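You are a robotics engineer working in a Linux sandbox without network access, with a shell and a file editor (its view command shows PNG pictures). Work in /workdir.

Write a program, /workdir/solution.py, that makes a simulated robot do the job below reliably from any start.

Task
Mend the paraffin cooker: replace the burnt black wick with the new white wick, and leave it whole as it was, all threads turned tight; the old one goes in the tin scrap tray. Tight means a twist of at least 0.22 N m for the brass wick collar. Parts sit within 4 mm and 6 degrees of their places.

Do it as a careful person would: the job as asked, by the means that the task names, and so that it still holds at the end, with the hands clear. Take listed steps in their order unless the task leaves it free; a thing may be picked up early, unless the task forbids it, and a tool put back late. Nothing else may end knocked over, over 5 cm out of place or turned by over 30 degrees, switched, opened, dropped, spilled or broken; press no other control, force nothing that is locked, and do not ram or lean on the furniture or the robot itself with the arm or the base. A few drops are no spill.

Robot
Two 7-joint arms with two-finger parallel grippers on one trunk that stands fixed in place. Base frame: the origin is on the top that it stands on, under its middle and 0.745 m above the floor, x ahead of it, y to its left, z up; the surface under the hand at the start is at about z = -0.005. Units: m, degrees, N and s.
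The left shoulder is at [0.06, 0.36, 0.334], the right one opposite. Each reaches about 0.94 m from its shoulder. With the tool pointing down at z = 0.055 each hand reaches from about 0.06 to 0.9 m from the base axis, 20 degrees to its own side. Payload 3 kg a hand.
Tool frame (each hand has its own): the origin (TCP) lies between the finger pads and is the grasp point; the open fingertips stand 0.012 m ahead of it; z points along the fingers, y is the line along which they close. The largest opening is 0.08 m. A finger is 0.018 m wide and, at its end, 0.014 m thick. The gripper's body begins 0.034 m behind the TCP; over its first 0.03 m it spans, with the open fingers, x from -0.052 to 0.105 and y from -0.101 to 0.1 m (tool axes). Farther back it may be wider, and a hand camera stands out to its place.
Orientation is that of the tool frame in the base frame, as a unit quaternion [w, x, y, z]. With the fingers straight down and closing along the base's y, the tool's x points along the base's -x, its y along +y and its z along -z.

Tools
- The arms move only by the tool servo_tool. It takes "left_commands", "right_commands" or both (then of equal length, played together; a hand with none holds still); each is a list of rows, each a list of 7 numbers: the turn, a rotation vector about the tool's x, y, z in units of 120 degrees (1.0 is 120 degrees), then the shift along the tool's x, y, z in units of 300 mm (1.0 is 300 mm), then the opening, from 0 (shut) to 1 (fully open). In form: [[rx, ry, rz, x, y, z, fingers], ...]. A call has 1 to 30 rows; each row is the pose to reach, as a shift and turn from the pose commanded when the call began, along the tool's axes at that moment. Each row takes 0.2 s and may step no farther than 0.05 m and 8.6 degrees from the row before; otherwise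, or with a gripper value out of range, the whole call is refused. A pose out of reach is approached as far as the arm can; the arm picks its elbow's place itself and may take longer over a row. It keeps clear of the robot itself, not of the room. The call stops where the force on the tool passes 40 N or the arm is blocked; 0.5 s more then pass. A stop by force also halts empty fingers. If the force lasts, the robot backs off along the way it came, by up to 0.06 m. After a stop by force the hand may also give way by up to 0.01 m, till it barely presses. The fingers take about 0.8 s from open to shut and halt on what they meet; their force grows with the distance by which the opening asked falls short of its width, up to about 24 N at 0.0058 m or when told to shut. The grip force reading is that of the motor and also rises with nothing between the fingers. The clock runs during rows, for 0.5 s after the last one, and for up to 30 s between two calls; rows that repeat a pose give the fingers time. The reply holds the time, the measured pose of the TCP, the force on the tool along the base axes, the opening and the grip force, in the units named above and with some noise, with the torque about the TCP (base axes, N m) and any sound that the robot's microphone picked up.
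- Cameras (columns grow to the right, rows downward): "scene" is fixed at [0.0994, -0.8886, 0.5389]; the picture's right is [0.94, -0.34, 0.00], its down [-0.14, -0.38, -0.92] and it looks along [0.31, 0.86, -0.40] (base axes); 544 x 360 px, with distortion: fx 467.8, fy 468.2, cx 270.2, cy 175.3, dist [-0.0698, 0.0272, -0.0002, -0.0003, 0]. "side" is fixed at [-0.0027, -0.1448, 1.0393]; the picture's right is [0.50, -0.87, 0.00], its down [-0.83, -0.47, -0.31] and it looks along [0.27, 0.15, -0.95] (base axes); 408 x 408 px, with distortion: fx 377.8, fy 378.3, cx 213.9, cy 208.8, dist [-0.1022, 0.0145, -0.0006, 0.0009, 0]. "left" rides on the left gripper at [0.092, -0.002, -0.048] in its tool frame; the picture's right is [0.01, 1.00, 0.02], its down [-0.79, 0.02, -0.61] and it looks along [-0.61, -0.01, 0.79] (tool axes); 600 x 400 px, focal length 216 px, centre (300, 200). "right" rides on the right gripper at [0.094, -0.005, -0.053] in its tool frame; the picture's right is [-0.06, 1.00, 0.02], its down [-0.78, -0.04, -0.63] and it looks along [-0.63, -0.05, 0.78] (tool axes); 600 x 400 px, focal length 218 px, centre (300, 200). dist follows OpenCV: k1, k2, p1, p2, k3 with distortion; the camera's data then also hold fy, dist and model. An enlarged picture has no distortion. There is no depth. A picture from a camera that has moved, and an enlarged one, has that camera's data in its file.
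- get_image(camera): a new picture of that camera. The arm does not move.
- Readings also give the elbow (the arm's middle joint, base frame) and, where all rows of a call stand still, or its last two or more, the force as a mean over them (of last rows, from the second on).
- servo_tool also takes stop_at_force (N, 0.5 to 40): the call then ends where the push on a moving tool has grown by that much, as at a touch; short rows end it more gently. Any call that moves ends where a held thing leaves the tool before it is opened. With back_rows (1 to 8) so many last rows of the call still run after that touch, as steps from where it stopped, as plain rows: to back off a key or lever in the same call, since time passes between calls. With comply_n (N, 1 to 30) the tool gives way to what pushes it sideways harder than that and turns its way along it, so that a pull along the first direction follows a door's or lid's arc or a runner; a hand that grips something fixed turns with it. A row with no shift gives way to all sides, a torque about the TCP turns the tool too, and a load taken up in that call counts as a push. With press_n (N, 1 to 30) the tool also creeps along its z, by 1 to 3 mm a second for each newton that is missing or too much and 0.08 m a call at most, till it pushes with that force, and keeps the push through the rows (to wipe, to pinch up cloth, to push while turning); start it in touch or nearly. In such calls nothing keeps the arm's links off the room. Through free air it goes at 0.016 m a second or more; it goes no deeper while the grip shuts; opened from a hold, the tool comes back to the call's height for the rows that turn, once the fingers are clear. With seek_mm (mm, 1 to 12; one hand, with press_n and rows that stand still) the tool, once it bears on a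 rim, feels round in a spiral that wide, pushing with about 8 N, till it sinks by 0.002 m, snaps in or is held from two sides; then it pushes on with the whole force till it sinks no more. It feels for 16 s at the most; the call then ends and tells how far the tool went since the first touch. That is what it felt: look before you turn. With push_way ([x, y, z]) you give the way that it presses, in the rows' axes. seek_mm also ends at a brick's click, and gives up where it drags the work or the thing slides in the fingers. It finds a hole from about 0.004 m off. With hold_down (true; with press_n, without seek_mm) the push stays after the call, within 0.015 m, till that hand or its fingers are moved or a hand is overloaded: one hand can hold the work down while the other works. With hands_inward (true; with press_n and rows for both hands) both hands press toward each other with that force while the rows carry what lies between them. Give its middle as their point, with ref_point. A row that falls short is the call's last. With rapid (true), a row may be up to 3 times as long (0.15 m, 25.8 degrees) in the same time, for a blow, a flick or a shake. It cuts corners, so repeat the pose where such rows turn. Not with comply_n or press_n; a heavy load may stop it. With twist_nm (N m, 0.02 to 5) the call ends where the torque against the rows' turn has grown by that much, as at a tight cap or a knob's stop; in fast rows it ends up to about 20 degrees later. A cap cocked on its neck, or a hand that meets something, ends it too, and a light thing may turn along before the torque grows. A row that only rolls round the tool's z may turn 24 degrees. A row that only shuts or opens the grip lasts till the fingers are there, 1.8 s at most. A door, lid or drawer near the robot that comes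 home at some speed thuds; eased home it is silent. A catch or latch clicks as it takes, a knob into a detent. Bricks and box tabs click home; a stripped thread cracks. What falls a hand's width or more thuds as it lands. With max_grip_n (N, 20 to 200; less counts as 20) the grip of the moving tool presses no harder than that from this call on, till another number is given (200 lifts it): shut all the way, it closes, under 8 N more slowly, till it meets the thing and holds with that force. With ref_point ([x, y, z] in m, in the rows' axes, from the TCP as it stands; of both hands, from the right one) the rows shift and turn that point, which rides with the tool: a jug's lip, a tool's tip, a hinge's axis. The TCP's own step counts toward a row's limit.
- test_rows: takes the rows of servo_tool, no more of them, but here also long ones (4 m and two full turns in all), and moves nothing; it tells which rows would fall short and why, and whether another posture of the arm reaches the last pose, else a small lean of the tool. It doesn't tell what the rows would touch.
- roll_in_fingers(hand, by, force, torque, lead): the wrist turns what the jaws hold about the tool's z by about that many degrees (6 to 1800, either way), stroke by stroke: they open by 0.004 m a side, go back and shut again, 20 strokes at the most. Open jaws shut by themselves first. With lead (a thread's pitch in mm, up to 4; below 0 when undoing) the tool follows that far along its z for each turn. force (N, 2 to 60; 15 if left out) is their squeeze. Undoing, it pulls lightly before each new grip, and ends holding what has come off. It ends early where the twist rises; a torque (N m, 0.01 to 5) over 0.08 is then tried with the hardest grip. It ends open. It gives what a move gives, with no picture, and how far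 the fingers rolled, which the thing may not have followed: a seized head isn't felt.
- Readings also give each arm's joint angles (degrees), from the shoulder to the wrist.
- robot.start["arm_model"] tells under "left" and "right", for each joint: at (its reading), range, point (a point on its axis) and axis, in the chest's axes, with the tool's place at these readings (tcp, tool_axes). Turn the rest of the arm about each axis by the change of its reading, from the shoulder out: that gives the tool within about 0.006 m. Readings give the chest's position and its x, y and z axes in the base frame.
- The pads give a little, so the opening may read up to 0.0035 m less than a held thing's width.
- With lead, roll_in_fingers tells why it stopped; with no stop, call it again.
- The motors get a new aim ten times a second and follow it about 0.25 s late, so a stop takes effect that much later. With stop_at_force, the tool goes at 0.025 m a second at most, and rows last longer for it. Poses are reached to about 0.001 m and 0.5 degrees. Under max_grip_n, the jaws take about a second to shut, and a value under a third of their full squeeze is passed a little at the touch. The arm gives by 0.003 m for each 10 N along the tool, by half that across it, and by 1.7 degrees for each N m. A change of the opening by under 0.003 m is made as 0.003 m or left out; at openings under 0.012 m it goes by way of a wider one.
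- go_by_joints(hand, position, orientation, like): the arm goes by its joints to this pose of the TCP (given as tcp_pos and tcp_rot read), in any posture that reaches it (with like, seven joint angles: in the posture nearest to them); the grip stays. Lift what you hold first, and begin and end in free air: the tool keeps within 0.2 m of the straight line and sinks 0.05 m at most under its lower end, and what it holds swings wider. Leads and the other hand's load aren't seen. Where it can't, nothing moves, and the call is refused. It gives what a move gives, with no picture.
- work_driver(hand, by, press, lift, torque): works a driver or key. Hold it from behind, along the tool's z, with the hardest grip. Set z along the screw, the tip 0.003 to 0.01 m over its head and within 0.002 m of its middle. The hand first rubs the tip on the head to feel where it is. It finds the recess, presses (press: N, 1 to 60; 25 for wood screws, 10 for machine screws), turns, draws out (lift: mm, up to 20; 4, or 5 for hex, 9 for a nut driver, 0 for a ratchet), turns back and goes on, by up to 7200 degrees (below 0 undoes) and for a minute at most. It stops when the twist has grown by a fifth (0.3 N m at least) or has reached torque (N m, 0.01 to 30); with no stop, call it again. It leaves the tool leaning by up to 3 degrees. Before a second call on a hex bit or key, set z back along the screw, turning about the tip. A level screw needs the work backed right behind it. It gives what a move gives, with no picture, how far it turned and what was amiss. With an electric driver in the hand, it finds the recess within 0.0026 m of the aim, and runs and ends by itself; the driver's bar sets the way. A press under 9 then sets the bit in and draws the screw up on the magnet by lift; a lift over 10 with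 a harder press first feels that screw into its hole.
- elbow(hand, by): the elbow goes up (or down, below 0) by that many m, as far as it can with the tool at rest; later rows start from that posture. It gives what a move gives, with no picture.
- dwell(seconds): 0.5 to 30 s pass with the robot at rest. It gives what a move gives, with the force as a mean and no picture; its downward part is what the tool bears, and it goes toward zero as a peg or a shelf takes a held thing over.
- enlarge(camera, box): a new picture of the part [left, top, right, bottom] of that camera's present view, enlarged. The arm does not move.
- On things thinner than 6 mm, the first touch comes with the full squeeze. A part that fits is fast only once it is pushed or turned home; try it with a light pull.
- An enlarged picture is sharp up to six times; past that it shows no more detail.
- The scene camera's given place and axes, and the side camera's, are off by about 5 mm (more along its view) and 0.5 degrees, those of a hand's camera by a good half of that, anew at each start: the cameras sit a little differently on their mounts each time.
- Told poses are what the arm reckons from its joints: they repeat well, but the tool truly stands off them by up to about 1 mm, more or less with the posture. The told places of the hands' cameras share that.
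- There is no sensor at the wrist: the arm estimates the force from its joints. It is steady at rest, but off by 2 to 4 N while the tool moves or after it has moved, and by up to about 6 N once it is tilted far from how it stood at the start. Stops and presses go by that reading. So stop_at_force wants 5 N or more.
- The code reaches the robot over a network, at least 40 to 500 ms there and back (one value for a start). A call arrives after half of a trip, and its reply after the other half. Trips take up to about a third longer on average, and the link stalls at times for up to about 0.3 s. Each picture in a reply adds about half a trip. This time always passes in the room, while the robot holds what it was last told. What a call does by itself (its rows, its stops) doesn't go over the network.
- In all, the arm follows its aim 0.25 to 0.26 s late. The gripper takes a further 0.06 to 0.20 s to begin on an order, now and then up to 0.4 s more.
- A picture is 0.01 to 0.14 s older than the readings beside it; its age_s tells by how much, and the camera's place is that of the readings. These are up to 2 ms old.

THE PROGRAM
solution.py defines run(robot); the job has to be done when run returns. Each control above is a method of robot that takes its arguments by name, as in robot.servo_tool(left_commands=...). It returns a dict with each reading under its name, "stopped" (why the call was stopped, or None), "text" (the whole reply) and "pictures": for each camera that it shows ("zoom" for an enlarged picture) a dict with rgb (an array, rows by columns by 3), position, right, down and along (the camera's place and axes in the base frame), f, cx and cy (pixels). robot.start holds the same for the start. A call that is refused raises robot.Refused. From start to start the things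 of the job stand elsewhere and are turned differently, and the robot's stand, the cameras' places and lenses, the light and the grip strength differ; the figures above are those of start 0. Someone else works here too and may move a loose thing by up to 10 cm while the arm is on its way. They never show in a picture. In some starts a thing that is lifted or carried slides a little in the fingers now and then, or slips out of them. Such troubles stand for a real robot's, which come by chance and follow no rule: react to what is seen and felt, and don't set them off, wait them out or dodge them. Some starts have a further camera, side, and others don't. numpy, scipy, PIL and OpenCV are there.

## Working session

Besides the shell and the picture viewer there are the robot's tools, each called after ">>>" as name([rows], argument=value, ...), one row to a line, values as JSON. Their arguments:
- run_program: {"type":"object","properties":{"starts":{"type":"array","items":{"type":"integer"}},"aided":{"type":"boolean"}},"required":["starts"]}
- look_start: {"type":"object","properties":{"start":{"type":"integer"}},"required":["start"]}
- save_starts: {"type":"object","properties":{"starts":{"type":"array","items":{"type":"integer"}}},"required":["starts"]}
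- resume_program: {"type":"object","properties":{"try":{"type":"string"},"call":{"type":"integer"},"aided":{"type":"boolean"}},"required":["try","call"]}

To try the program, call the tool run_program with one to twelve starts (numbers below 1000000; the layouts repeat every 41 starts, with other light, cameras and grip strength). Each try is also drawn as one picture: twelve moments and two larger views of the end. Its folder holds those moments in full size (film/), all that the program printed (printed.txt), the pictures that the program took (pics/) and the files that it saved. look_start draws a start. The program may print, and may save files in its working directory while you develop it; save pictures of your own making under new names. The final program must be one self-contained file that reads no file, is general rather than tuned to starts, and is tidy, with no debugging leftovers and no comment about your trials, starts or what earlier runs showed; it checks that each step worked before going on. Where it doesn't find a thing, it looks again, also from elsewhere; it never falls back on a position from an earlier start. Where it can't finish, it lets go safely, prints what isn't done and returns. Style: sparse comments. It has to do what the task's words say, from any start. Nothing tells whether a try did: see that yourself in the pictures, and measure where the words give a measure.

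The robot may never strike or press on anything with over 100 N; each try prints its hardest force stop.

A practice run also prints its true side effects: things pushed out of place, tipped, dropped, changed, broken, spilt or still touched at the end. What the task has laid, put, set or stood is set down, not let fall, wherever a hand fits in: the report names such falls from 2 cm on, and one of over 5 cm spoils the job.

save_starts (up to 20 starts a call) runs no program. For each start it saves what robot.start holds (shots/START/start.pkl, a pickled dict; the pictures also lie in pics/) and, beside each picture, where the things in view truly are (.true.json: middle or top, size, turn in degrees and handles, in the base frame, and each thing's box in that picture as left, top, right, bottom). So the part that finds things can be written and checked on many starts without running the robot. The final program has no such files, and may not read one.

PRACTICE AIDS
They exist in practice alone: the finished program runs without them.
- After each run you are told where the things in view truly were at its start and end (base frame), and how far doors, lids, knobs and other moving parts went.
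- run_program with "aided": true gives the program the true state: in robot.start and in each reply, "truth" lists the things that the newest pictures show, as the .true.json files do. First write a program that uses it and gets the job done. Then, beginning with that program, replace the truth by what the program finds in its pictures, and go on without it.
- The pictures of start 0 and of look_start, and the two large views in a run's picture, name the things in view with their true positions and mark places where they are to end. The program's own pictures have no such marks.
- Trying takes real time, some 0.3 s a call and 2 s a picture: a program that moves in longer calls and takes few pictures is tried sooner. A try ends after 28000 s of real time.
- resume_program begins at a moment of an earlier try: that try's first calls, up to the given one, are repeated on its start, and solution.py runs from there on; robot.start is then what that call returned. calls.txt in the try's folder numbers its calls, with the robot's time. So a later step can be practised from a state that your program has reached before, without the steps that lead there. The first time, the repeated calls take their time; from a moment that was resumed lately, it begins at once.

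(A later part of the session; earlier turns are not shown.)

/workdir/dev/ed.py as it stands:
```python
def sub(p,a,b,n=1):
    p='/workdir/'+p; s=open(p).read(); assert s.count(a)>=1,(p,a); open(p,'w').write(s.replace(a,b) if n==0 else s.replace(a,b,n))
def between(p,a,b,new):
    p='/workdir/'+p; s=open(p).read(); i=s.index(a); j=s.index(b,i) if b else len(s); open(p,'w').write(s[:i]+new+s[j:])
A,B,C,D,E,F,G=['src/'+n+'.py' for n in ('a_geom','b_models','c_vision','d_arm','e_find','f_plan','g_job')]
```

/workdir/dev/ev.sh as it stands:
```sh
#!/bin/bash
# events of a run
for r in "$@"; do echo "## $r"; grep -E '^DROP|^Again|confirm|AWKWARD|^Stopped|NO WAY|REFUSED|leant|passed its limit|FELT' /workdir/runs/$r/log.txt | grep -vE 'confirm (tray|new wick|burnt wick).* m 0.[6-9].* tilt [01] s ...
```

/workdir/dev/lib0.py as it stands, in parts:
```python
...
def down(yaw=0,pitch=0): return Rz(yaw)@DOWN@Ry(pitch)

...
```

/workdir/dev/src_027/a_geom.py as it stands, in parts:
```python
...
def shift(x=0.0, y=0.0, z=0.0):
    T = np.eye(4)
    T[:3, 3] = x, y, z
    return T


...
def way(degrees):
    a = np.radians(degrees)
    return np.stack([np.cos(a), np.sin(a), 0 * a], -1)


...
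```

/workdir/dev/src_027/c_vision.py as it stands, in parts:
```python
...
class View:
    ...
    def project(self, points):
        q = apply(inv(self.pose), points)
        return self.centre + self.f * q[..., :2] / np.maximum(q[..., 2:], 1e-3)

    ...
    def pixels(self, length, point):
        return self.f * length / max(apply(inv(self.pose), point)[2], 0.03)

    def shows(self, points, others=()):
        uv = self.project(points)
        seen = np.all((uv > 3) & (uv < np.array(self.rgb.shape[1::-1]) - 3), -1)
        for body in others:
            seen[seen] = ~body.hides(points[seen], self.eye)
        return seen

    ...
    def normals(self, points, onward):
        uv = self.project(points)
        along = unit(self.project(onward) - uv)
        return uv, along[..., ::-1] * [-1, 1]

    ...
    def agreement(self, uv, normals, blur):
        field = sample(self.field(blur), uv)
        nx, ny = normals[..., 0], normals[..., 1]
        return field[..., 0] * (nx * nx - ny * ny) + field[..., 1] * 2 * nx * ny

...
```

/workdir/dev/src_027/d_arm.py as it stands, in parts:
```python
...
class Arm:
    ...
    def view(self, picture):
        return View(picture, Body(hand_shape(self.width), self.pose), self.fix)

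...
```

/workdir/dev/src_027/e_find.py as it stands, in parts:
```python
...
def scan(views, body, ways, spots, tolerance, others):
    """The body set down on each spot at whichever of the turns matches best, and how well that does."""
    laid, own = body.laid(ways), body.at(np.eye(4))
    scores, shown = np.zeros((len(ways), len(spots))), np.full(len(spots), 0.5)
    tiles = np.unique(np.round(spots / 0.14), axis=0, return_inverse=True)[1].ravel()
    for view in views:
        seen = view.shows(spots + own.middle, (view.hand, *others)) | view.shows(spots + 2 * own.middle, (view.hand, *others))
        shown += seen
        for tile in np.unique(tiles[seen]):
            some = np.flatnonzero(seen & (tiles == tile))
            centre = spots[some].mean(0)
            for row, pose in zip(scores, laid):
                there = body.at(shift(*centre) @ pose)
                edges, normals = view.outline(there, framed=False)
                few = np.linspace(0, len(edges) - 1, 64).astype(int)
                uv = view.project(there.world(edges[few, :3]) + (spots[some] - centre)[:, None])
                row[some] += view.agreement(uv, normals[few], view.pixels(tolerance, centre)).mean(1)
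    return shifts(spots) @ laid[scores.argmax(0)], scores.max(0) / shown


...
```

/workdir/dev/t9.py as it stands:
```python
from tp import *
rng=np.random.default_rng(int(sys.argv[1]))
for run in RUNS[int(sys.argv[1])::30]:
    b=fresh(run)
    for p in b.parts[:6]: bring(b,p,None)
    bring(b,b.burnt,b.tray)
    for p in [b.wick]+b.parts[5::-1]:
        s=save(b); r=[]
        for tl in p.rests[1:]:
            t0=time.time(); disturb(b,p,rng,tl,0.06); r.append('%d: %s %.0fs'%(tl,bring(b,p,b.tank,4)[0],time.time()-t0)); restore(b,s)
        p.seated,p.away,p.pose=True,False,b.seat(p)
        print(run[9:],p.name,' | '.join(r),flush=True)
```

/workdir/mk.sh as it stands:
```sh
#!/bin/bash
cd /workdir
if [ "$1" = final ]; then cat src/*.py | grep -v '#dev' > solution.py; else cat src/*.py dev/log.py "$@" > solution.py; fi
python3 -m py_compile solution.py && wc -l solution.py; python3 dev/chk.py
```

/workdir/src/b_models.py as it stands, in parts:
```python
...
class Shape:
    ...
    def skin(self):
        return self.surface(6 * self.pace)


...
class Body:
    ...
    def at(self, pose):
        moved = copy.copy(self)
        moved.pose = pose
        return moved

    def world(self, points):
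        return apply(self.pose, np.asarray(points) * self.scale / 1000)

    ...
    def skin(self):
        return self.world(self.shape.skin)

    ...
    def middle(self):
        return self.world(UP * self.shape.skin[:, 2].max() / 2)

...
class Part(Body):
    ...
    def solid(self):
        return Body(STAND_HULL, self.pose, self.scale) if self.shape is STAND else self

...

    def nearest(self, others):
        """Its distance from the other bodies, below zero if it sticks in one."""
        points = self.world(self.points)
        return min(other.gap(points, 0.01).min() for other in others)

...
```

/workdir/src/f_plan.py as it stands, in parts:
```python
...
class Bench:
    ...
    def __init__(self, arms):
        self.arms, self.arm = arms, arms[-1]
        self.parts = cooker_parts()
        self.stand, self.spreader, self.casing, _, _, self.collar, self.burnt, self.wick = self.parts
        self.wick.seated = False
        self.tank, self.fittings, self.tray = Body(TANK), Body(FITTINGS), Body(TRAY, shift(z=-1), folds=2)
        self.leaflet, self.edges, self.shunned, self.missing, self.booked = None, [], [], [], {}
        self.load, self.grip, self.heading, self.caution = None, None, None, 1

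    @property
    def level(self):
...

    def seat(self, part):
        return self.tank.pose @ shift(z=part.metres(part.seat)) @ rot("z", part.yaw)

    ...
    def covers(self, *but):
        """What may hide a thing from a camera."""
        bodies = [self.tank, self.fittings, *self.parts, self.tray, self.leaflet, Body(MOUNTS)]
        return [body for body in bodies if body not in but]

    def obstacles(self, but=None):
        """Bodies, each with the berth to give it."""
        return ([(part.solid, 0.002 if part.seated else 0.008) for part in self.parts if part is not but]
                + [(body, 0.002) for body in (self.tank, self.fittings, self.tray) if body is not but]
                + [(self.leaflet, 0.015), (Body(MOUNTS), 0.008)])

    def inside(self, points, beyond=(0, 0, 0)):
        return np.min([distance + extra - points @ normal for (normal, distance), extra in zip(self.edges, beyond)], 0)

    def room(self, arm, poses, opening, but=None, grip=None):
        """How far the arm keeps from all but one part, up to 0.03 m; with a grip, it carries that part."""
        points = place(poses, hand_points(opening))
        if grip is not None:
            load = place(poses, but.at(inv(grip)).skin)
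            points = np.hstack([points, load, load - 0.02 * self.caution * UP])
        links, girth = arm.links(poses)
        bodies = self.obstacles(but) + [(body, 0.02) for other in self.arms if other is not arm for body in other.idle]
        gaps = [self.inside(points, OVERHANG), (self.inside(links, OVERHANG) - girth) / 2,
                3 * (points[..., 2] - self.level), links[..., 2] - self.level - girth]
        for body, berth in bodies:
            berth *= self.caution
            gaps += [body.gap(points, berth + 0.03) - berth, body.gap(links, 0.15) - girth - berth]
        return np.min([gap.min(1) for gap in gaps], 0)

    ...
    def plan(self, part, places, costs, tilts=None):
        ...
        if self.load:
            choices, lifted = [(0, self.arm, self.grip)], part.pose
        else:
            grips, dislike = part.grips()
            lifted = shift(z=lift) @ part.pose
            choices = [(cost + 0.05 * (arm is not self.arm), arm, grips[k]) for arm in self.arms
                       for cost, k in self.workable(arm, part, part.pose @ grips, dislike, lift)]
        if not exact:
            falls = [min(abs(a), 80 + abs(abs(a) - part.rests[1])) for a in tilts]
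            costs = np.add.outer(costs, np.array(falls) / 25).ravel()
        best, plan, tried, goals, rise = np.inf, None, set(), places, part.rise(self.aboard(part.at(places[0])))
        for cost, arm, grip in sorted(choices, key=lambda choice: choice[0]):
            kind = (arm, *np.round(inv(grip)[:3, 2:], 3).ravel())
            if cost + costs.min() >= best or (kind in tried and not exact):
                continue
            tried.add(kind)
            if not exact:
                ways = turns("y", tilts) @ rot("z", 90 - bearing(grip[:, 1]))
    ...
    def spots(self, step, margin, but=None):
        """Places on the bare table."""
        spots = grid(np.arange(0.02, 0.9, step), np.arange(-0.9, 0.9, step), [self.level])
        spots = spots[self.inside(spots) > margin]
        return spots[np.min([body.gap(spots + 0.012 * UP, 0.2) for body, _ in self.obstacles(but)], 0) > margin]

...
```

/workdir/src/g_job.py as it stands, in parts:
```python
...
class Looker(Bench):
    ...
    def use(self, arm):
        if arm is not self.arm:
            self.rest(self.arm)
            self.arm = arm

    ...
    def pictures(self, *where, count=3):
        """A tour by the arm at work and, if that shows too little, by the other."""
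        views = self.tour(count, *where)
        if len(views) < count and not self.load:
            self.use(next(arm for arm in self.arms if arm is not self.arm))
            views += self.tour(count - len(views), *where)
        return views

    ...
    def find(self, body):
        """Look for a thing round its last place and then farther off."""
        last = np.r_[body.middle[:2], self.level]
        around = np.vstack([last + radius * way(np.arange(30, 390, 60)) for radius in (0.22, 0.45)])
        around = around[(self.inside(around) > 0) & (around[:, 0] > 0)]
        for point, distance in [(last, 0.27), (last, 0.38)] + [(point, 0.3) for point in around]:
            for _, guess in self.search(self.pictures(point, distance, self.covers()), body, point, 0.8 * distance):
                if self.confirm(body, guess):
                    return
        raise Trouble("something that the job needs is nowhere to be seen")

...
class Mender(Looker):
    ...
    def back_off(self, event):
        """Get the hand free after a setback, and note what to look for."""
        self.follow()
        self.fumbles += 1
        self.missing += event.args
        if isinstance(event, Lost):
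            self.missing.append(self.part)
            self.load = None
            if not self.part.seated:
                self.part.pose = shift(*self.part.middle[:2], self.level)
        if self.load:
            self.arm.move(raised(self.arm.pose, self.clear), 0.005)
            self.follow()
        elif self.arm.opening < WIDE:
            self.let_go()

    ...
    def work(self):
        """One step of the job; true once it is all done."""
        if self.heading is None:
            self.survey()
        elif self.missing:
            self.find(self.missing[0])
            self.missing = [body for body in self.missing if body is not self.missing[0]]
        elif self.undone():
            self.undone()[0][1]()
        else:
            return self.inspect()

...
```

```bash
cd /workdir/runs && for r in 02[1-8]_* 03*; do if ! grep -q '^DROP' $r/log.txt 2>/dev/null; then grep -B1 -E '^Again.*Lost' $r/log.txt | grep -v '^--' | paste - - | sed 's/yaw.*Again//; s/  */ /g; s/\/move\/play\/send//' | sed "s/^/$r /"; grep -E 'SLIP' $r/log.txt | awk -v r=$r '{print r, $0}' | cut -c1-90 | sed 's/  */ /g' | head -4; fi; done 2>/dev/null | cut -c1-140 | head -90
```

```text
021_start0 held v22 m 0.74 SLIP [-0.5 -0.3 0.9] [ 0. -0.1 0. ] err [-0.3 0.3] z -0.5
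021_start0 held v89 m 0.74 SLIP [-1.4 -0.1 0.6] [0. 0.6 0. ] err [ 0.2 -2.1] z -1.4 ya
021_start0 held v90 m 0.78 SLIP [-3.2 0.1 12.7] [-0. 12.2 -0. ] err [ 1.1 -12.4] z -2
021_start0 held v91 m 0.78 SLIP [-2.9 0. 3.5] [-0. 2.8 -0. ] err [ 3.2 -19.9] z -2
021_start2 held v18 m 0.82 SLIP [-1.6 0.1 1.1] [-0. -0.3 -0. ] err [0.3 0. ] z -0.3 t
021_start2 held v60 m 0.74 SLIP [-0.6 0.2 2. ] [-0. -0.2 -0. ] err [-0.4 -0.3] z 0.2 
021_start2 held v105 m 0.8 SLIP [-1.5 -0.1 1.5] [-0. -0.3 0. ] err [-0.6 0.5] z 1.5 
021_start4 held v22 m 0.87 SLIP [-1.3 -0.1 2.6] [-0. 1.1 0. ] err [ 1.1 -0.7] z -1.6
021_start5  1300.3 r n 8 [ 343.2 -459.3 210.2] pot stand Lost [] ['lower', 'go', 'move', 'play', 'send'] 1300
021_start5 held v92 m 0.56 SLIP [-2.1 0.1 1.9] [-0. -2.3 -0. ] err [-1.7 -0.4] z -0.8
021_start8 held v78 m 0.73 SLIP [-0.2 0.1 -1.2] [ 0. 0.3 -0. ] err [-0.3 -0.4] z -0.4
021_start8 held v88 m 0.81 SLIP [-1. -0.1 -0.7] [ 0. -0. 0.] err [-0.4 -1. ] z -1.2 ya
022_start10  674.0 l n 1 [121.3 -99.9 13.1] collar Lost [] ['work', 'carry', 'take', 'clasp', 'jaws', 'send'] 674
022_start15  824.8 r n12 [ 295.2 -425.1 97.2] outer sleeve Lost [] ['work', 'carry', 'take', 'creep', 'move', 'play', 'send'] 825
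022_start7  619.9 l n11 [150.2 39.1 57.5] new wick Lost [] ['work', 'carry', 'take', 'creep', 'move', 'play', 'send'] 620
022_start7 held v49 m 0.86 SLIP [-4.6 -0.1 6.2] [ 0. -0.7 0. ] err [ 0. -0.7] z -1.0
022_start7 held v113 m 0.62 SLIP [-2.2 -0.1 5. ] [0. 0. 0.] err [-0.3 0.1] z -0.3 tilt
022_start9 held v57 m 0.68 SLIP [ 2.5 -0. 0.7] [ 0. -0.1 0. ] err [ 0.3 -0.4] z 1.8 
022_start9 held v109 m 0.64 SLIP [-1. 0.1 1.7] [-0. 0.6 -0. ] err [-0.2 -1.3] z -0.
025_start10 held v24 m 0.78 SLIP [-1.5 0.2 0.7] [-0. -0.4 -0. ] err [ 1. -0.2] z -1.
025_start14 held v69 m 0.78 SLIP [-2. -0.2 0.3] [ 0. -5.8 0. ] err [-1.1 -0.5] z -0.
025_start21 held v57 m 0.67 SLIP [ 1.7 -0.3 -0.4] [ 0. -0.2 0. ] err [0.3 1. ] z 0.8 t
025_start21 held v62 m 0.78 SLIP [-1.6 -0. 2.1] [ 0. -0.7 0. ] err [-1.7 1.5] z -1.
025_start22  287.3 r n21 [221. -96.1 162.5] casing Lost [] carry/take/creep 287
028_start11 held v99 m 0.84 SLIP [-1.4 -0.3 0.3] [-0. -0.1 0. ] err [0.1 0.2] z 0.6 t
028_start16 held v103 m 0.64 SLIP [-1.7 -0.3 1.6] [ 0. -0.8 0. ] err [-0. 0.6] z -2
028_start19  174.4 l n 6 [441.5 332.2 156.2] pot stand Lost [] carry/lower/go 174
028_start19 held v43 m 0.88 SLIP [ 1. -0.1 2. ] [0. 1. 0.] err [ 0.6 -0. ] z -0.1 tilt
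028_start20  161.2 r n20 [ 566.7 -557.3 293.1] pot stand Lost [] carry/lower/go 161
028_start20  1050.5 r n16 [ 380.9 -333.2 136.3] inner sleeve Lost [] carry/lower/go 1050
028_start20 held v31 m 0.84 SLIP [-1.4 -0.2 0.7] [ 0. -0.1 0. ] err [ 0.8 -0.5] z -1.
028_start20 held v66 m 0.61 SLIP [ 2.3 -0.2 1.8] [ 0. -0.4 0. ] err [ 0.4 -0.2] z 0.8
028_start22 held v24 m 0.71 SLIP [-1. 0.1 8.1] [-0. -0.1 -0. ] err [0.6 1.3] z -1.5 
028_start22 held v75 m 0.69 SLIP [ 1.1 0.3 -1.3] [0. 0.5 0. ] err [-0.1 0.9] z -0.6 t
028_start22 held v97 m 0.6 SLIP [-1. 0.2 1.4] [-0. 0.1 -0. ] err [ 1.1 -0.3] z -1.4
028_start36 held v24 m 0.79 SLIP [-1.6 0.5 0.5] [-0. -0.7 -0. ] err [ 0.2 -0.5] z -0.
030_start24 held v106 m 0.74 SLIP [-0.3 -0.2 0.2] [0.1 0.7 0. ] err [-0.2 0.5] z -1.1 
030_start25 held v24 m 0.84 SLIP [-1.3 -0.3 1.3] [ 0. -0.6 0. ] err [-0.3 -0.4] z -1.
030_start26 held v94 m 0.59 SLIP [-1.3 -0.4 1.3] [ 0. -0.8 0. ] err [-1. -0.5] z -1.
030_start28 held v97 m 0.74 SLIP [-2.3 0.5 11.2] [-0. 0.3 -0. ] err [0.3 0.6] z 0.8 t
030_start28 held v102 m 0.61 SLIP [ 0.5 0.1 17.1] [-0. -0.9 0. ] err [1.2 0.2] z 1.1 
030_start28 held v113 m 0.76 SLIP [-1.3 0. 1.6] [-0. -0.3 -0. ] err [-0.3 -0.5] z -1
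030_start28 held v118 m 0.81 SLIP [2.1 0.2 5.9] [ 0. 2.1 -0. ] err [-0.1 0.4] z 1.5 y
030_start29 held v24 m 0.73 SLIP [-2. 0.2 0.5] [-0. -0.2 -0. ] err [0.3 1.3] z -0.5 
030_start29 held v88 m 0.64 SLIP [ 2.1 0.1 -1.8] [-0. 0.3 0. ] err [-0.8 0.1] z 0.9
030_start30  695.2 l n15 [ 234.1 -141. 113.4] burnt wick Lost [] carry/take/creep 695
030_start30 held v25 m 0.81 SLIP [-1.6 0.1 4. ] [-0. -0.3 -0. ] err [0.5 0.1] z -1.6 
030_start31  215.7 r n14 [ 420.2 -625.4 135.1] flame spreader Lost [] carry/lower/go 216
030_start32  658.6 l n 9 [475.9 216.4 63.6] collar Lost [] carry/lower/go 659
030_start32 held v32 m 0.75 SLIP [0. 0.1 0.8] [-0. 1.4 -0. ] err [-0.6 -0. ] z 0.3 ti
030_start32 held v84 m 0.76 SLIP [2.3 0. 0.1] [-0. -0.4 -0. ] err [ 0.8 -0.2] z 0.2 ti
030_start32 held v106 m 0.59 SLIP [-2.1 0.2 7.3] [-0. -0.5 -0. ] err [1.1 0.1] z -0.6
031_start28  158.9 r n18 [ 248.3 -217.5 210.8] pot stand Lost [] carry/take/creep 159
031_start33  333.9 r n27 [ 300.8 -153.7 163.5] outer sleeve Lost [] carry/take/creep 334
031_start33 held v60 m 0.8 SLIP [ 2.8 -0. 0.6] [0. 0.7 0. ] err [-0.3 0.5] z 0.1 til
031_start33 held v105 m 0.69 SLIP [-1.4 0. 1.4] [-0. -0.6 -0. ] err [ 1.7 -0.8] z -1
031_start37  253.4 r n 9 [ 220.3 -649.8 78.2] flame spreader Lost [] carry/lower/go 253
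031_start37  2754.2 l n10 [354.3 292.5 118.5] casing Lost [] carry/lower/go 2754
031_start37 held v67 m 0.72 SLIP [-1.1 0. 1.7] [-0. 0.9 0. ] err [-0. -1.1] z 14.
031_start37 held v103 m 0.71 SLIP [-1.2 0. 1.6] [ 0. 0.8 -0. ] err [-0.1 -1.9] z 10
031_start37 held v157 m 0.7 SLIP [-1.4 -0.3 1.8] [ 0. 0.6 -0. ] err [0.8 0.7] z 12.7 
031_start37 held v166 m 0.73 SLIP [-0.9 -0.1 1.2] [ 0. -0.8 0. ] err [-0.1 0.4] z -1
031_start38 held v24 m 0.87 SLIP [-1.7 -0.4 0.1] [ 0. -0.5 0. ] err [ 0.7 -1.4] z -1.
031_start39  162.4 r n18 [ 223.6 -199.4 204.6] pot stand Lost [] carry/take/creep 162
031_start39  302.9 r n18 [ 198.7 -218.2 215. ] pot stand Lost [] carry/take/creep 303
```

```bash
cd /workdir/dev && cp -r ../src src_031 && cat > e1.py <<'EOF'
from ed import *
sub(E,'''                few = np.linspace(0, len(edges) - 1, 64).astype(int)
                uv = view.project(there.world(edges[few, :3]) + (spots[some] - centre)[:, None])
                row[some] += view.agreement(uv, normals[few], view.pixels(tolerance, centre)).mean(1)
''','''                few = np.linspace(0, len(edges) - 1, min(len(edges), 64)).astype(int)
                uv = view.project(there.world(edges[few, :3]) + (spots[some] - centre)[:, None])
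                row[some] += view.agreement(uv, normals[few], view.pixels(tolerance, centre)).sum(1) / 64
''')
sub(E,'''        seen = view.shows(spots + own.middle, (view.hand, *others)) | view.shows(spots + 2 * own.middle, (view.hand, *others))
''','''        seen = np.any([view.shows(spots + k * own.middle, (view.hand, *others)) for k in (1, 2)], 0)
''')
sub(B,'''    def nearest(self, others):''','''    def fallen(self, level, others):
        """The same part where it would first meet something on the way straight down."""
        part = self
        while part.skin[:, 2].min() > level and part.nearest(others) > -0.002:
            part = part.at(shift(z=-0.002) @ part.pose)
        return part

    def nearest(self, others):''')
sub(F,'''            falls = [min(abs(a), 80 + abs(abs(a) - part.rests[1])) for a in tilts]
''','''            falls = [a if a < part.brinks[0] else 130 + abs(a - part.rests[1]) for a in np.abs(tilts)]
''')
sub(F,'''        bodies = self.obstacles(but) + [(body, 0.02) for other in self.arms if other is not arm for body in other.idle]
''','''        bodies = self.obstacles(but) + [(body, 0.02) for body in self.partner(arm).idle + self.ghosts]
''')
sub(F,'''    def seat(self, part):''','''    def partner(self, arm):
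        return self.arms[arm is self.arms[0]]

    def seat(self, part):''')
sub(F,'''        self.load, self.grip, self.heading, self.caution = None, None, None, 1
''','''        self.load, self.grip, self.heading, self.caution = None, None, None, 1
        self.ghosts = []  # where lost parts are likely to be
''')
sub(G,'''self.use(next(arm for arm in self.arms if arm is not self.arm))''','''self.use(self.partner(self.arm))''')
sub(G,'''        last = np.r_[body.middle[:2], self.level]
        around = np.vstack([last + radius * way(np.arange(30, 390, 60)) for radius in (0.22, 0.45)])
        around = around[(self.inside(around) > 0) & (around[:, 0] > 0)]
        for point, distance in [(last, 0.27), (last, 0.38)] + [(point, 0.3) for point in around]:
''','''        last, near = body.middle, 0.21 + 1.3 * body.radius
        around = np.vstack([np.r_[last[:2], self.level] + r * way(np.arange(30, 390, 60)) for r in (0.22, 0.45)])
        around = around[(self.inside(around) > 0) & (around[:, 0] > 0)]
        for point, distance in [(last, near), (last, near + 0.11)] + [(point, near + 0.06) for point in around]:
''')
sub(G,'''            if not self.part.seated:
                self.part.pose = shift(*self.part.middle[:2], self.level)
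''','''            if not self.part.seated:
                self.part.pose = self.part.fallen(self.level, self.covers(self.part)).pose
                self.ghosts = [self.part.solid.at(self.part.pose)]
''')
sub(G,'''            self.missing = [body for body in self.missing if body is not self.missing[0]]
''','''            self.missing, self.ghosts = [body for body in self.missing if body is not self.missing[0]], []
''')
EOF
python3 e1.py && cd .. && ./mk.sh && nproc && cd dev && export OMP_NUM_THREADS=1 && for i in 0 3 7 12; do (timeout 570 python3 t9.py $i > /tmp/t9_$i.txt 2>&1 &) ; done; grep -n . ../runs/031_start39/calls.txt | sed -n '1,3p'; wc -l ../runs/031_start39/calls.txt
```

```text
2024 solution.py
2
1:1 0.1 s get_image
2:2 0.3 s get_image
3:3 0.4 s get_image
128 ../runs/031_start39/calls.txt
```

>>> run_program(starts=[28,39,31,37,69,80], aided=true)

```text
start 28: the program ran to its end; ended at 1413 s after 741 calls; force stops 0; side effects: none; picture: runs/032_start28/film.png
truly, at the start (base frame, m): green paraffin cooker tank middle [0.268, -0.196, 0.043], turned -131.0 degrees; new white wick middle [0.366, 0.102, 0.014], turned -21.0 degrees; flanged outer sleeve middle [0.268, -0.196, 0.104], turned -131.0 degrees; orange burner casing middle [0.268, -0.196, 0.105], turned -131.0 degrees; flame spreader middle [0.268, -0.196, 0.146], turned -131.0 degrees; black pot stand middle [0.268, -0.196, 0.112], turned -131.0 degrees; brass wick collar middle [0.268, -0.196, 0.059], turned -131.0 degrees; tin scrap tray top [0.25, 0.2, 0.002], turned -116.0 degrees; paraffin cooker leaflet middle [0.602, -0.144, 0.137], turned -97.0 degrees
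truly, at the end (base frame, m): green paraffin cooker tank middle [0.262, -0.189, 0.043], turned -136.0 degrees; new white wick middle [0.262, -0.189, 0.07], turned -51.0 degrees; narrow inner sleeve middle [0.262, -0.19, 0.109], turned -147.0 degrees; flanged outer sleeve middle [0.262, -0.189, 0.104], turned -130.0 degrees; orange burner casing middle [0.262, -0.189, 0.105], turned -135.0 degrees; flame spreader middle [0.261, -0.189, 0.146], turned -134.0 degrees; black pot stand middle [0.262, -0.19, 0.112], turned -135.0 degrees; brass wick collar middle [0.262, -0.189, 0.059], turned -141.0 degrees; burnt black wick middle [0.25, 0.2, 0.017], turned -146.0 degrees; tin scrap tray top [0.25, 0.2, 0.002], turned -116.0 degrees

start 39: the program ran to its end; ended at 1402 s after 756 calls; force stops 0; side effects: none; picture: runs/032_start39/film.png
truly, at the start (base frame, m): green paraffin cooker tank middle [0.25, -0.183, 0.038], turned -148.0 degrees; new white wick middle [0.199, 0.113, 0.008], turned -99.0 degrees; flanged outer sleeve middle [0.25, -0.183, 0.102], turned -148.0 degrees; orange burner casing middle [0.25, -0.183, 0.103], turned -148.0 degrees; flame spreader middle [0.25, -0.183, 0.145], turned -148.0 degrees; black pot stand middle [0.25, -0.183, 0.11], turned -148.0 degrees; brass wick collar middle [0.25, -0.183, 0.056], turned -148.0 degrees; tin scrap tray top [0.277, 0.241, -0.004], turned -75.0 degrees; paraffin cooker leaflet middle [0.601, 0.003, 0.13], turned -85.0 degrees
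truly, at the end (base frame, m): green paraffin cooker tank middle [0.24, -0.179, 0.038], turned -165.0 degrees; new white wick middle [0.24, -0.179, 0.066], turned -144.0 degrees; narrow inner sleeve middle [0.24, -0.18, 0.107], turned -164.0 degrees; flanged outer sleeve middle [0.24, -0.179, 0.102], turned -170.0 degrees; orange burner casing middle [0.24, -0.18, 0.103], turned -164.0 degrees; flame spreader middle [0.24, -0.179, 0.145], turned -164.0 degrees; black pot stand middle [0.24, -0.18, 0.11], turned -164.0 degrees; brass wick collar middle [0.24, -0.179, 0.056], turned -23.0 degrees; burnt black wick middle [0.278, 0.243, 0.012], turned 150.0 degrees; tin scrap tray top [0.277, 0.241, -0.004], turned -75.0 degrees

start 31: the program ran to its end; ended at 286 s after 84 calls; force stops 0; side effects: none; picture: runs/032_start31/film.png
truly, at the start (base frame, m): green paraffin cooker tank middle [0.331, -0.178, 0.046], turned -97.0 degrees; new white wick middle [0.235, 0.03, 0.015], turned -63.0 degrees; flanged outer sleeve middle [0.331, -0.178, 0.11], turned -97.0 degrees; orange burner casing middle [0.331, -0.178, 0.111], turned -97.0 degrees; flame spreader middle [0.331, -0.178, 0.154], turned -97.0 degrees; black pot stand middle [0.331, -0.178, 0.119], turned -97.0 degrees; brass wick collar middle [0.331, -0.178, 0.063], turned -97.0 degrees; tin scrap tray top [0.366, 0.185, 0.003], turned -27.0 degrees; paraffin cooker leaflet middle [0.66, 0.002, 0.142], turned -80.0 degrees
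truly, at the end (base frame, m): green paraffin cooker tank middle [0.331, -0.178, 0.046], turned -97.0 degrees; new white wick middle [0.235, 0.03, 0.015], turned -63.0 degrees; flanged outer sleeve middle [0.331, -0.178, 0.11], turned -97.0 degrees; orange burner casing middle [0.331, -0.178, 0.111], turned -97.0 degrees; flame spreader middle [0.331, -0.178, 0.154], turned -97.0 degrees; black pot stand middle [0.149, -0.545, 0.089], turned -122.0 degrees; brass wick collar middle [0.331, -0.178, 0.063], turned -97.0 degrees; tin scrap tray top [0.366, 0.185, 0.003], turned -27.0 degrees
Stopped: too many steps went wrong.
Not done: take off the pot stand; take off the flame spreader; take off the casing; take off the outer sleeve; take off the inner sleeve; take off the collar; put the burnt wick in the tray; fit the new wick; fit the collar; tighten the collar; fit the inner sleeve; fit the outer sleeve; fit the casing; fit the flame spreader; fit the pot stand.

start 37: the program ran to its end; ended at 1499 s after 635 calls; force stops 0; side effects: none; picture: runs/032_start37/film.png
truly, at the start (base frame, m): green paraffin cooker tank middle [0.308, -0.205, 0.036], turned -69.0 degrees; new white wick middle [0.296, 0.029, 0.006], turned -18.0 degrees; flanged outer sleeve middle [0.308, -0.205, 0.1], turned -69.0 degrees; orange burner casing middle [0.308, -0.205, 0.101], turned -69.0 degrees; flame spreader middle [0.308, -0.205, 0.143], turned -69.0 degrees; black pot stand middle [0.308, -0.205, 0.108], turned -69.0 degrees; brass wick collar middle [0.308, -0.205, 0.054], turned -69.0 degrees; tin scrap tray top [0.362, 0.17, -0.006], turned 161.0 degrees; paraffin cooker leaflet middle [0.59, -0.19, 0.115], turned -95.0 degrees
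truly, at the end (base frame, m): green paraffin cooker tank middle [0.308, -0.204, 0.036], turned -77.0 degrees; new white wick middle [0.309, -0.203, 0.064], turned -33.0 degrees; narrow inner sleeve middle [0.308, -0.204, 0.105], turned -69.0 degrees; flanged outer sleeve middle [0.308, -0.203, 0.1], turned -77.0 degrees; orange burner casing middle [0.308, -0.203, 0.101], turned -76.0 degrees; flame spreader middle [0.308, -0.203, 0.143], turned -77.0 degrees; black pot stand middle [0.308, -0.204, 0.108], turned -77.0 degrees; brass wick collar middle [0.308, -0.204, 0.054], turned -59.0 degrees; burnt black wick middle [0.363, 0.169, 0.01], turned -109.0 degrees; tin scrap tray top [0.362, 0.17, -0.006], turned 161.0 degrees

start 69: the program ran to its end; ended at 1347 s after 724 calls; force stops 0; side effects: none; picture: runs/032_start69/film.png
truly, at the start (base frame, m): green paraffin cooker tank middle [0.268, -0.196, 0.043], turned -131.0 degrees; new white wick middle [0.366, 0.102, 0.014], turned -21.0 degrees; flanged outer sleeve middle [0.268, -0.196, 0.104], turned -131.0 degrees; orange burner casing middle [0.268, -0.196, 0.105], turned -131.0 degrees; flame spreader middle [0.268, -0.196, 0.146], turned -131.0 degrees; black pot stand middle [0.268, -0.196, 0.112], turned -131.0 degrees; brass wick collar middle [0.268, -0.196, 0.059], turned -131.0 degrees; tin scrap tray top [0.25, 0.2, 0.002], turned -116.0 degrees; paraffin cooker leaflet middle [0.602, -0.144, 0.137], turned -97.0 degrees
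truly, at the end (base frame, m): green paraffin cooker tank middle [0.266, -0.192, 0.043], turned -141.0 degrees; new white wick middle [0.266, -0.193, 0.07], turned -55.0 degrees; narrow inner sleeve middle [0.266, -0.192, 0.109], turned -141.0 degrees; flanged outer sleeve middle [0.266, -0.192, 0.104], turned -141.0 degrees; orange burner casing middle [0.266, -0.192, 0.105], turned -140.0 degrees; flame spreader middle [0.265, -0.192, 0.146], turned -142.0 degrees; black pot stand middle [0.265, -0.192, 0.112], turned -141.0 degrees; brass wick collar middle [0.266, -0.192, 0.059], turned -150.0 degrees; burnt black wick middle [0.249, 0.202, 0.017], turned -117.0 degrees; tin scrap tray top [0.25, 0.2, 0.002], turned -116.0 degrees

start 80: the program ran to its end; ended at 1244 s after 652 calls; force stops 0; side effects: none; picture: runs/032_start80/film.png
truly, at the start (base frame, m): green paraffin cooker tank middle [0.25, -0.182, 0.038], turned -148.0 degrees; new white wick middle [0.199, 0.113, 0.008], turned -99.0 degrees; flanged outer sleeve middle [0.25, -0.182, 0.102], turned -148.0 degrees; orange burner casing middle [0.25, -0.182, 0.103], turned -148.0 degrees; flame spreader middle [0.25, -0.182, 0.145], turned -148.0 degrees; black pot stand middle [0.25, -0.182, 0.11], turned -148.0 degrees; brass wick collar middle [0.25, -0.182, 0.056], turned -148.0 degrees; tin scrap tray top [0.277, 0.241, -0.004], turned -75.0 degrees; paraffin cooker leaflet middle [0.601, 0.003, 0.13], turned -85.0 degrees
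truly, at the end (base frame, m): green paraffin cooker tank middle [0.244, -0.183, 0.038], turned -157.0 degrees; new white wick middle [0.244, -0.183, 0.066], turned -136.0 degrees; narrow inner sleeve middle [0.244, -0.183, 0.107], turned -160.0 degrees; flanged outer sleeve middle [0.244, -0.183, 0.102], turned -158.0 degrees; orange burner casing middle [0.244, -0.183, 0.103], turned -157.0 degrees; flame spreader middle [0.244, -0.183, 0.145], turned -153.0 degrees; black pot stand middle [0.243, -0.183, 0.11], turned -157.0 degrees; brass wick collar middle [0.244, -0.183, 0.056], turned -14.0 degrees; burnt black wick middle [0.278, 0.243, 0.012], turned 149.0 degrees; tin scrap tray top [0.277, 0.241, -0.004], turned -75.0 degrees
```

```bash
cat /tmp/t9_0.txt /tmp/t9_3.txt /tmp/t9_7.txt /tmp/t9_12.txt | cut -c1-150
```

```text
0 new wick 95: R_95L>0 80s | 180: R_105R_95R>0 283s
3 new wick 95: R_95R>0 87s | 180: L_95L_95L>0 259s
12 new wick 95: L_95L>0 79s | 180: L_105L>0 92s
12 collar 90: L_20L_0l>0 36s | 180: L_90L_10L_0l>0 58s
```

```bash
cd /workdir && dev/ev.sh 032_start28 032_start39 032_start31 032_start37 032_start69 032_start80 | uniq -c | head -50; grep -n -A26 '^== pot stand' runs/032_start31/log.txt | cut -c1-170 | head -40
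```

```text
      1 ## 032_start28
      1 Again collar Lost [] take/creep 748
      1  confirm collar v65 m 0.89 [569 301 8.] tilt 0 err [ 0.3 -1 ] z -0.8 tilt 0
      1 ## 032_start39
      1 ## 032_start31
      1 Again pot stand Lost [] lower/go 185
      1  confirm pot stand v23 m 0.44 [ 149 -546 93.] tilt 89 err [-0.4 -0.7] z 44.5 yaw -5.7 tilt 94
      1 == pot stand None right 140 [ 0.211 -0.629] AWKWARD 89 -> 89 108
      1 NO WAY [ 0.29 -66.93 -0.14 -52.06 33.45 46.04]
      1 Again pot stand Again [] take/approach/go/balk 249
      1 == pot stand None right 165 [ 0.327 -0.562] AWKWARD 89 -> 89 111
      1 NO WAY [ 0.26 -48.72 -0.14 -14.74 -40.5 66.78]
      1 Again pot stand Again [] take/approach/go/balk 249
      1 == pot stand None right 165 [ 0.38 -0.51] AWKWARD 89 -> 89 114
      1 NO WAY [ 0.29 -66.93 -0.14 -61 39.26 67.37]
      1 Again pot stand Again [] take/approach/go/balk 249
      1 == pot stand None right 145 [ 0.447 -0.598] AWKWARD 89 -> 89 117
      1 NO WAY [ 0.26 -48.72 -0.14 -22.3 -35.46 50.03]
      1 Again pot stand Again [] take/approach/go/balk 249
      1 == pot stand None right 155 [ 0.38 -0.51] AWKWARD 89 -> 89 120
      1 NO WAY [ 0.29 -66.93 -0.14 -57.15 36.51 59.01]
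      1 Again pot stand Again [] take/approach/go/balk 249
      1 == pot stand None right 160 [ 0.44 -0.615] AWKWARD 89 -> 89 122
      1 NO WAY [ 0.26 -48.72 -0.14 -16.78 -39.01 62.7 ]
      1 Again pot stand Again [] take/approach/go/balk 249
      1 == pot stand None right 150 [ 0.545 -0.6 ] AWKWARD 89 -> 89 125
      1 NO WAY [ 0.17 -76.09 -0.13 -64.58 52.23 46.67]
      1 Again pot stand Again [] take/approach/go/balk 249
      1 == pot stand None right 145 [ 0.429 -0.629] AWKWARD 89 -> 89 128
      1 NO WAY [ 0.26 -48.72 -0.14 -22.3 -35.46 50.03]
      1 Again pot stand Again [] take/approach/go/balk 249
      1 == pot stand None right 150 [ 0.545 -0.6 ] AWKWARD 89 -> 89 130
      1 NO WAY [ 0.17 -76.09 -0.13 -64.58 52.23 46.67]
      1 Again pot stand Again [] take/approach/go/balk 249
      1 == pot stand None right 165 [ 0.398 -0.513] AWKWARD 89 -> 89 133
      1 NO WAY [ 0.29 -66.93 -0.14 -61 39.26 67.37]
      1 Again pot stand Again [] take/approach/go/balk 249
      1 == pot stand None right 165 [ 0.429 -0.629] AWKWARD 89 -> 89 136
      1 NO WAY [ 0.26 -48.72 -0.14 -14.74 -40.5 66.78]
      1 Again pot stand Again [] take/approach/go/balk 249
      1 == pot stand None right 150 [ 0.598 -0.607] AWKWARD 89 -> 89 139
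      1 NO WAY [ 0.29 -66.93 -0.14 124.62 -35.36 -54.74]
      1 Again pot stand Again [] take/approach/go/balk 249
      1 == pot stand None right 150 [ 0.545 -0.6 ] AWKWARD 89 -> 89 141
      1 NO WAY [ 0.17 -76.09 -0.13 -64.58 52.23 46.67]
      1 Again pot stand Again [] take/approach/go/balk 249
      1 == pot stand None right 140 [ 0.398 -0.513] AWKWARD 89 -> 89 144
      1 NO WAY [ 0.29 -66.93 -0.14 -52.06 33.45 46.04]
      1 Again pot stand Again [] take/approach/go/balk 249
      1 == pot stand None right 145 [ 0.615 -0.48 ] AWKWARD 89 -> 89 147
34:== pot stand None right 0 [ 0.295 -0.575]  0 -> 0 59
35-     153.1 r n 6 [248.2  28.3 217.5] yaw 194.9 lean 0.0 -0.3 F [-1.7 -0.4 -0.9] tz -0.11 w 80.0 0 el 0.01 sl 0.07 
36-     155.9 r n10 [ 362.8 -182.   221.9] yaw 172.7 lean -0.0 -0.2 F [-1.   1.3 -0.9] tz -0.04 w 80.0 0 el 0.02 sl 0.05 
37-  see v19 tank m 0.74 moved [ 0.4 -0. ] 0.04 err [ 0.7 -0. ] z -0.0 yaw 0.1 tilt 0 tankyaw -97 rel 0 cz [0.053, 0.074]
38-     158.6 r n 1 [ 362.8 -181.9  221.9] yaw 172.7 lean -0.0 -0.2 F [-0.8  1.1 -1.1] tz -0.03 w 19.6 0 el 0.02 sl 0.05 
39-     160.4 r n 5 [ 363.  -181.6  211.5] yaw 172.7 lean -0.0 -0.2 F [0.1 0.9 0.4] tz -0.01 w 19.6 0 el 0.02 sl 0.05 stop_at_force=9
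40-     163.1 r n 9 [ 363.2 -181.9  181.8] yaw 172.7 lean 0.0 0.3 F [-1.6  0.7  1.1] tz 0.02 w 19.6 0 el 0.02 sl 0.04 stop_at_force=9
41-     164.3 r n 1 [ 363.  -181.9  182.2] yaw 172.7 lean 0.0 0.3 F [-1.3  1.1  1.6] tz -0.03 w 4.0 24 el 0.02 sl 0.04 
42-     168.9 r n19 [ 362.4 -182.   259.7] yaw 172.3 lean 0.0 0.2 F [ 0.4  0.  -5. ] tz -0.29 w 4.0 24 el 0.03 sl 0.06 stop_at_force=25
43-     173.5 r n19 [ 362.5 -182.2  339. ] yaw 172.8 lean 0.0 0.3 F [-1.2  0.3 -5.1] tz -0.21 w 4.0 24 el 0.03 sl 0.05 stop_at_force=25
44-     175.9 r n 2 [ 362.7 -182.6  346.4] yaw 172.8 lean 0.0 0.3 F [-1.3  0.9 -4.7] tz -0.20 w 4.0 24 el 0.03 sl 0.05 
45-     179.1 r n12 [ 405.2 -405.7  346.7] yaw 139.0 lean -0.0 0.3 F [ 0.9  1.7 -2.9] tz -0.18 w 4.0 24 el 0.09 sl 0.05 
46-      ! right hand out of reach, approached as far as the arm can: row 1
47-      ! heard: thud | stopped in row 12 (right hand): the held thing left the tool
48-     184.7 r n12 [ 303.5 -606.3  346.4] yaw 105.0 lean -0.2 -0.0 F [ 0.9  2.2 -1.1] tz -0.03 w 0.0 19 el 0.09 sl 0.05 
49-Again pot stand Lost [] carry/lower/go/move/play/send 185
50-     186.3 r n 1 [ 303.5 -606.3  346.3] yaw 105.1 lean -0.2 -0.0 F [ 1.   2.3 -1.2] tz -0.01 w 20.0 0 el 0.09 sl 0.05 
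51-     188.3 r n 6 [ 303.5 -606.   397. ] yaw 105.1 lean -0.2 -0.0 F [-0.3  0.8 -1.9] tz -0.16 w 20.0 0 el 0.09 sl 0.05 
52-     189.9 r n 1 [ 303.5 -606.1  396.7] yaw 105.1 lean -0.2 -0.0 F [-0.2  0.5 -1.9] tz -0.17 w 79.6 0 el 0.09 sl 0.05 
53-     192.2 r n 7 [ 284.1 -693.1  283.3] yaw 90.0 lean -0.0 0.0 F [ 0.3  0.6 -0.3] tz 0.01 w 79.6 0 el 0.07 sl 0.05 
54-     198.2 r n15 [ 250.9 -565.   309.5] yaw 0.2 lean -0.0 17.8 F [ 1.3 -1.4  1.1] tz -0.09 w 79.6 0 el 0.09 sl 0.09 
55-      ! right hand out of reach, approached as far as the arm can: row 1
56-     205.2 r n15 [ 306.6 -608.4  310.9] yaw -89.9 lean 0.2 36.0 F [-1.7 -0.1  0. ] tz -0.16 w 79.6 0 el 0.01 sl 0.08 
57-search pot stand v20-22 [(0.14, [78, -658, 69], 0), (0.11, [152, -550, 68], 0), (0, [113, -528, 67], 0)] 77
58-search pot stand v20-22 [(0.47, [148, -545, 92], 89), (0.47, [148, -545, 92], 89), (0.14, [78, -658, 69], 0)] 101
59-     238.0 r n 8 [ 138.9 -579.6  256.4] yaw -119.9 lean 0.0 36.2 F [ 0.1 -0.1 -0.3] tz 0.01 w 79.6 0 el 0.02 sl 0.06 
60-     242.4 r n15 [ 183.  -554.6  256.7] yaw -30.0 lean 0.2 36.2 F [-0.8 -1.1  0.2] tz -0.22 w 79.6 0 el 0.02 sl 0.08 
--
64:== pot stand None right 140 [ 0.211 -0.629] AWKWARD 89 -> 89 108
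65-NO WAY [  0.29 -66.93  -0.14 -52.06  33.45  46.04]
66-Again pot stand Again [] carry/take/approach/go/balk 249
67:== pot stand None right 165 [ 0.327 -0.562] AWKWARD 89 -> 89 111
68-NO WAY [  0.26 -48.72  -0.14 -14.74 -40.5   66.78]
69-Again pot stand Again [] carry/take/approach/go/balk 249
70:== pot stand None right 165 [ 0.38 -0.51] AWKWARD 89 -> 89 114
71-NO WAY [  0.29 -66.93  -0.14 -61.    39.26  67.37]
72-Again pot stand Again [] carry/take/approach/go/balk 249
73:== pot stand None right 145 [ 0.447 -0.598] AWKWARD 89 -> 89 117
74-NO WAY [  0.26 -48.72  -0.14 -22.3  -35.46  50.03]
75-Again pot stand Again [] carry/take/approach/go/balk 249
```

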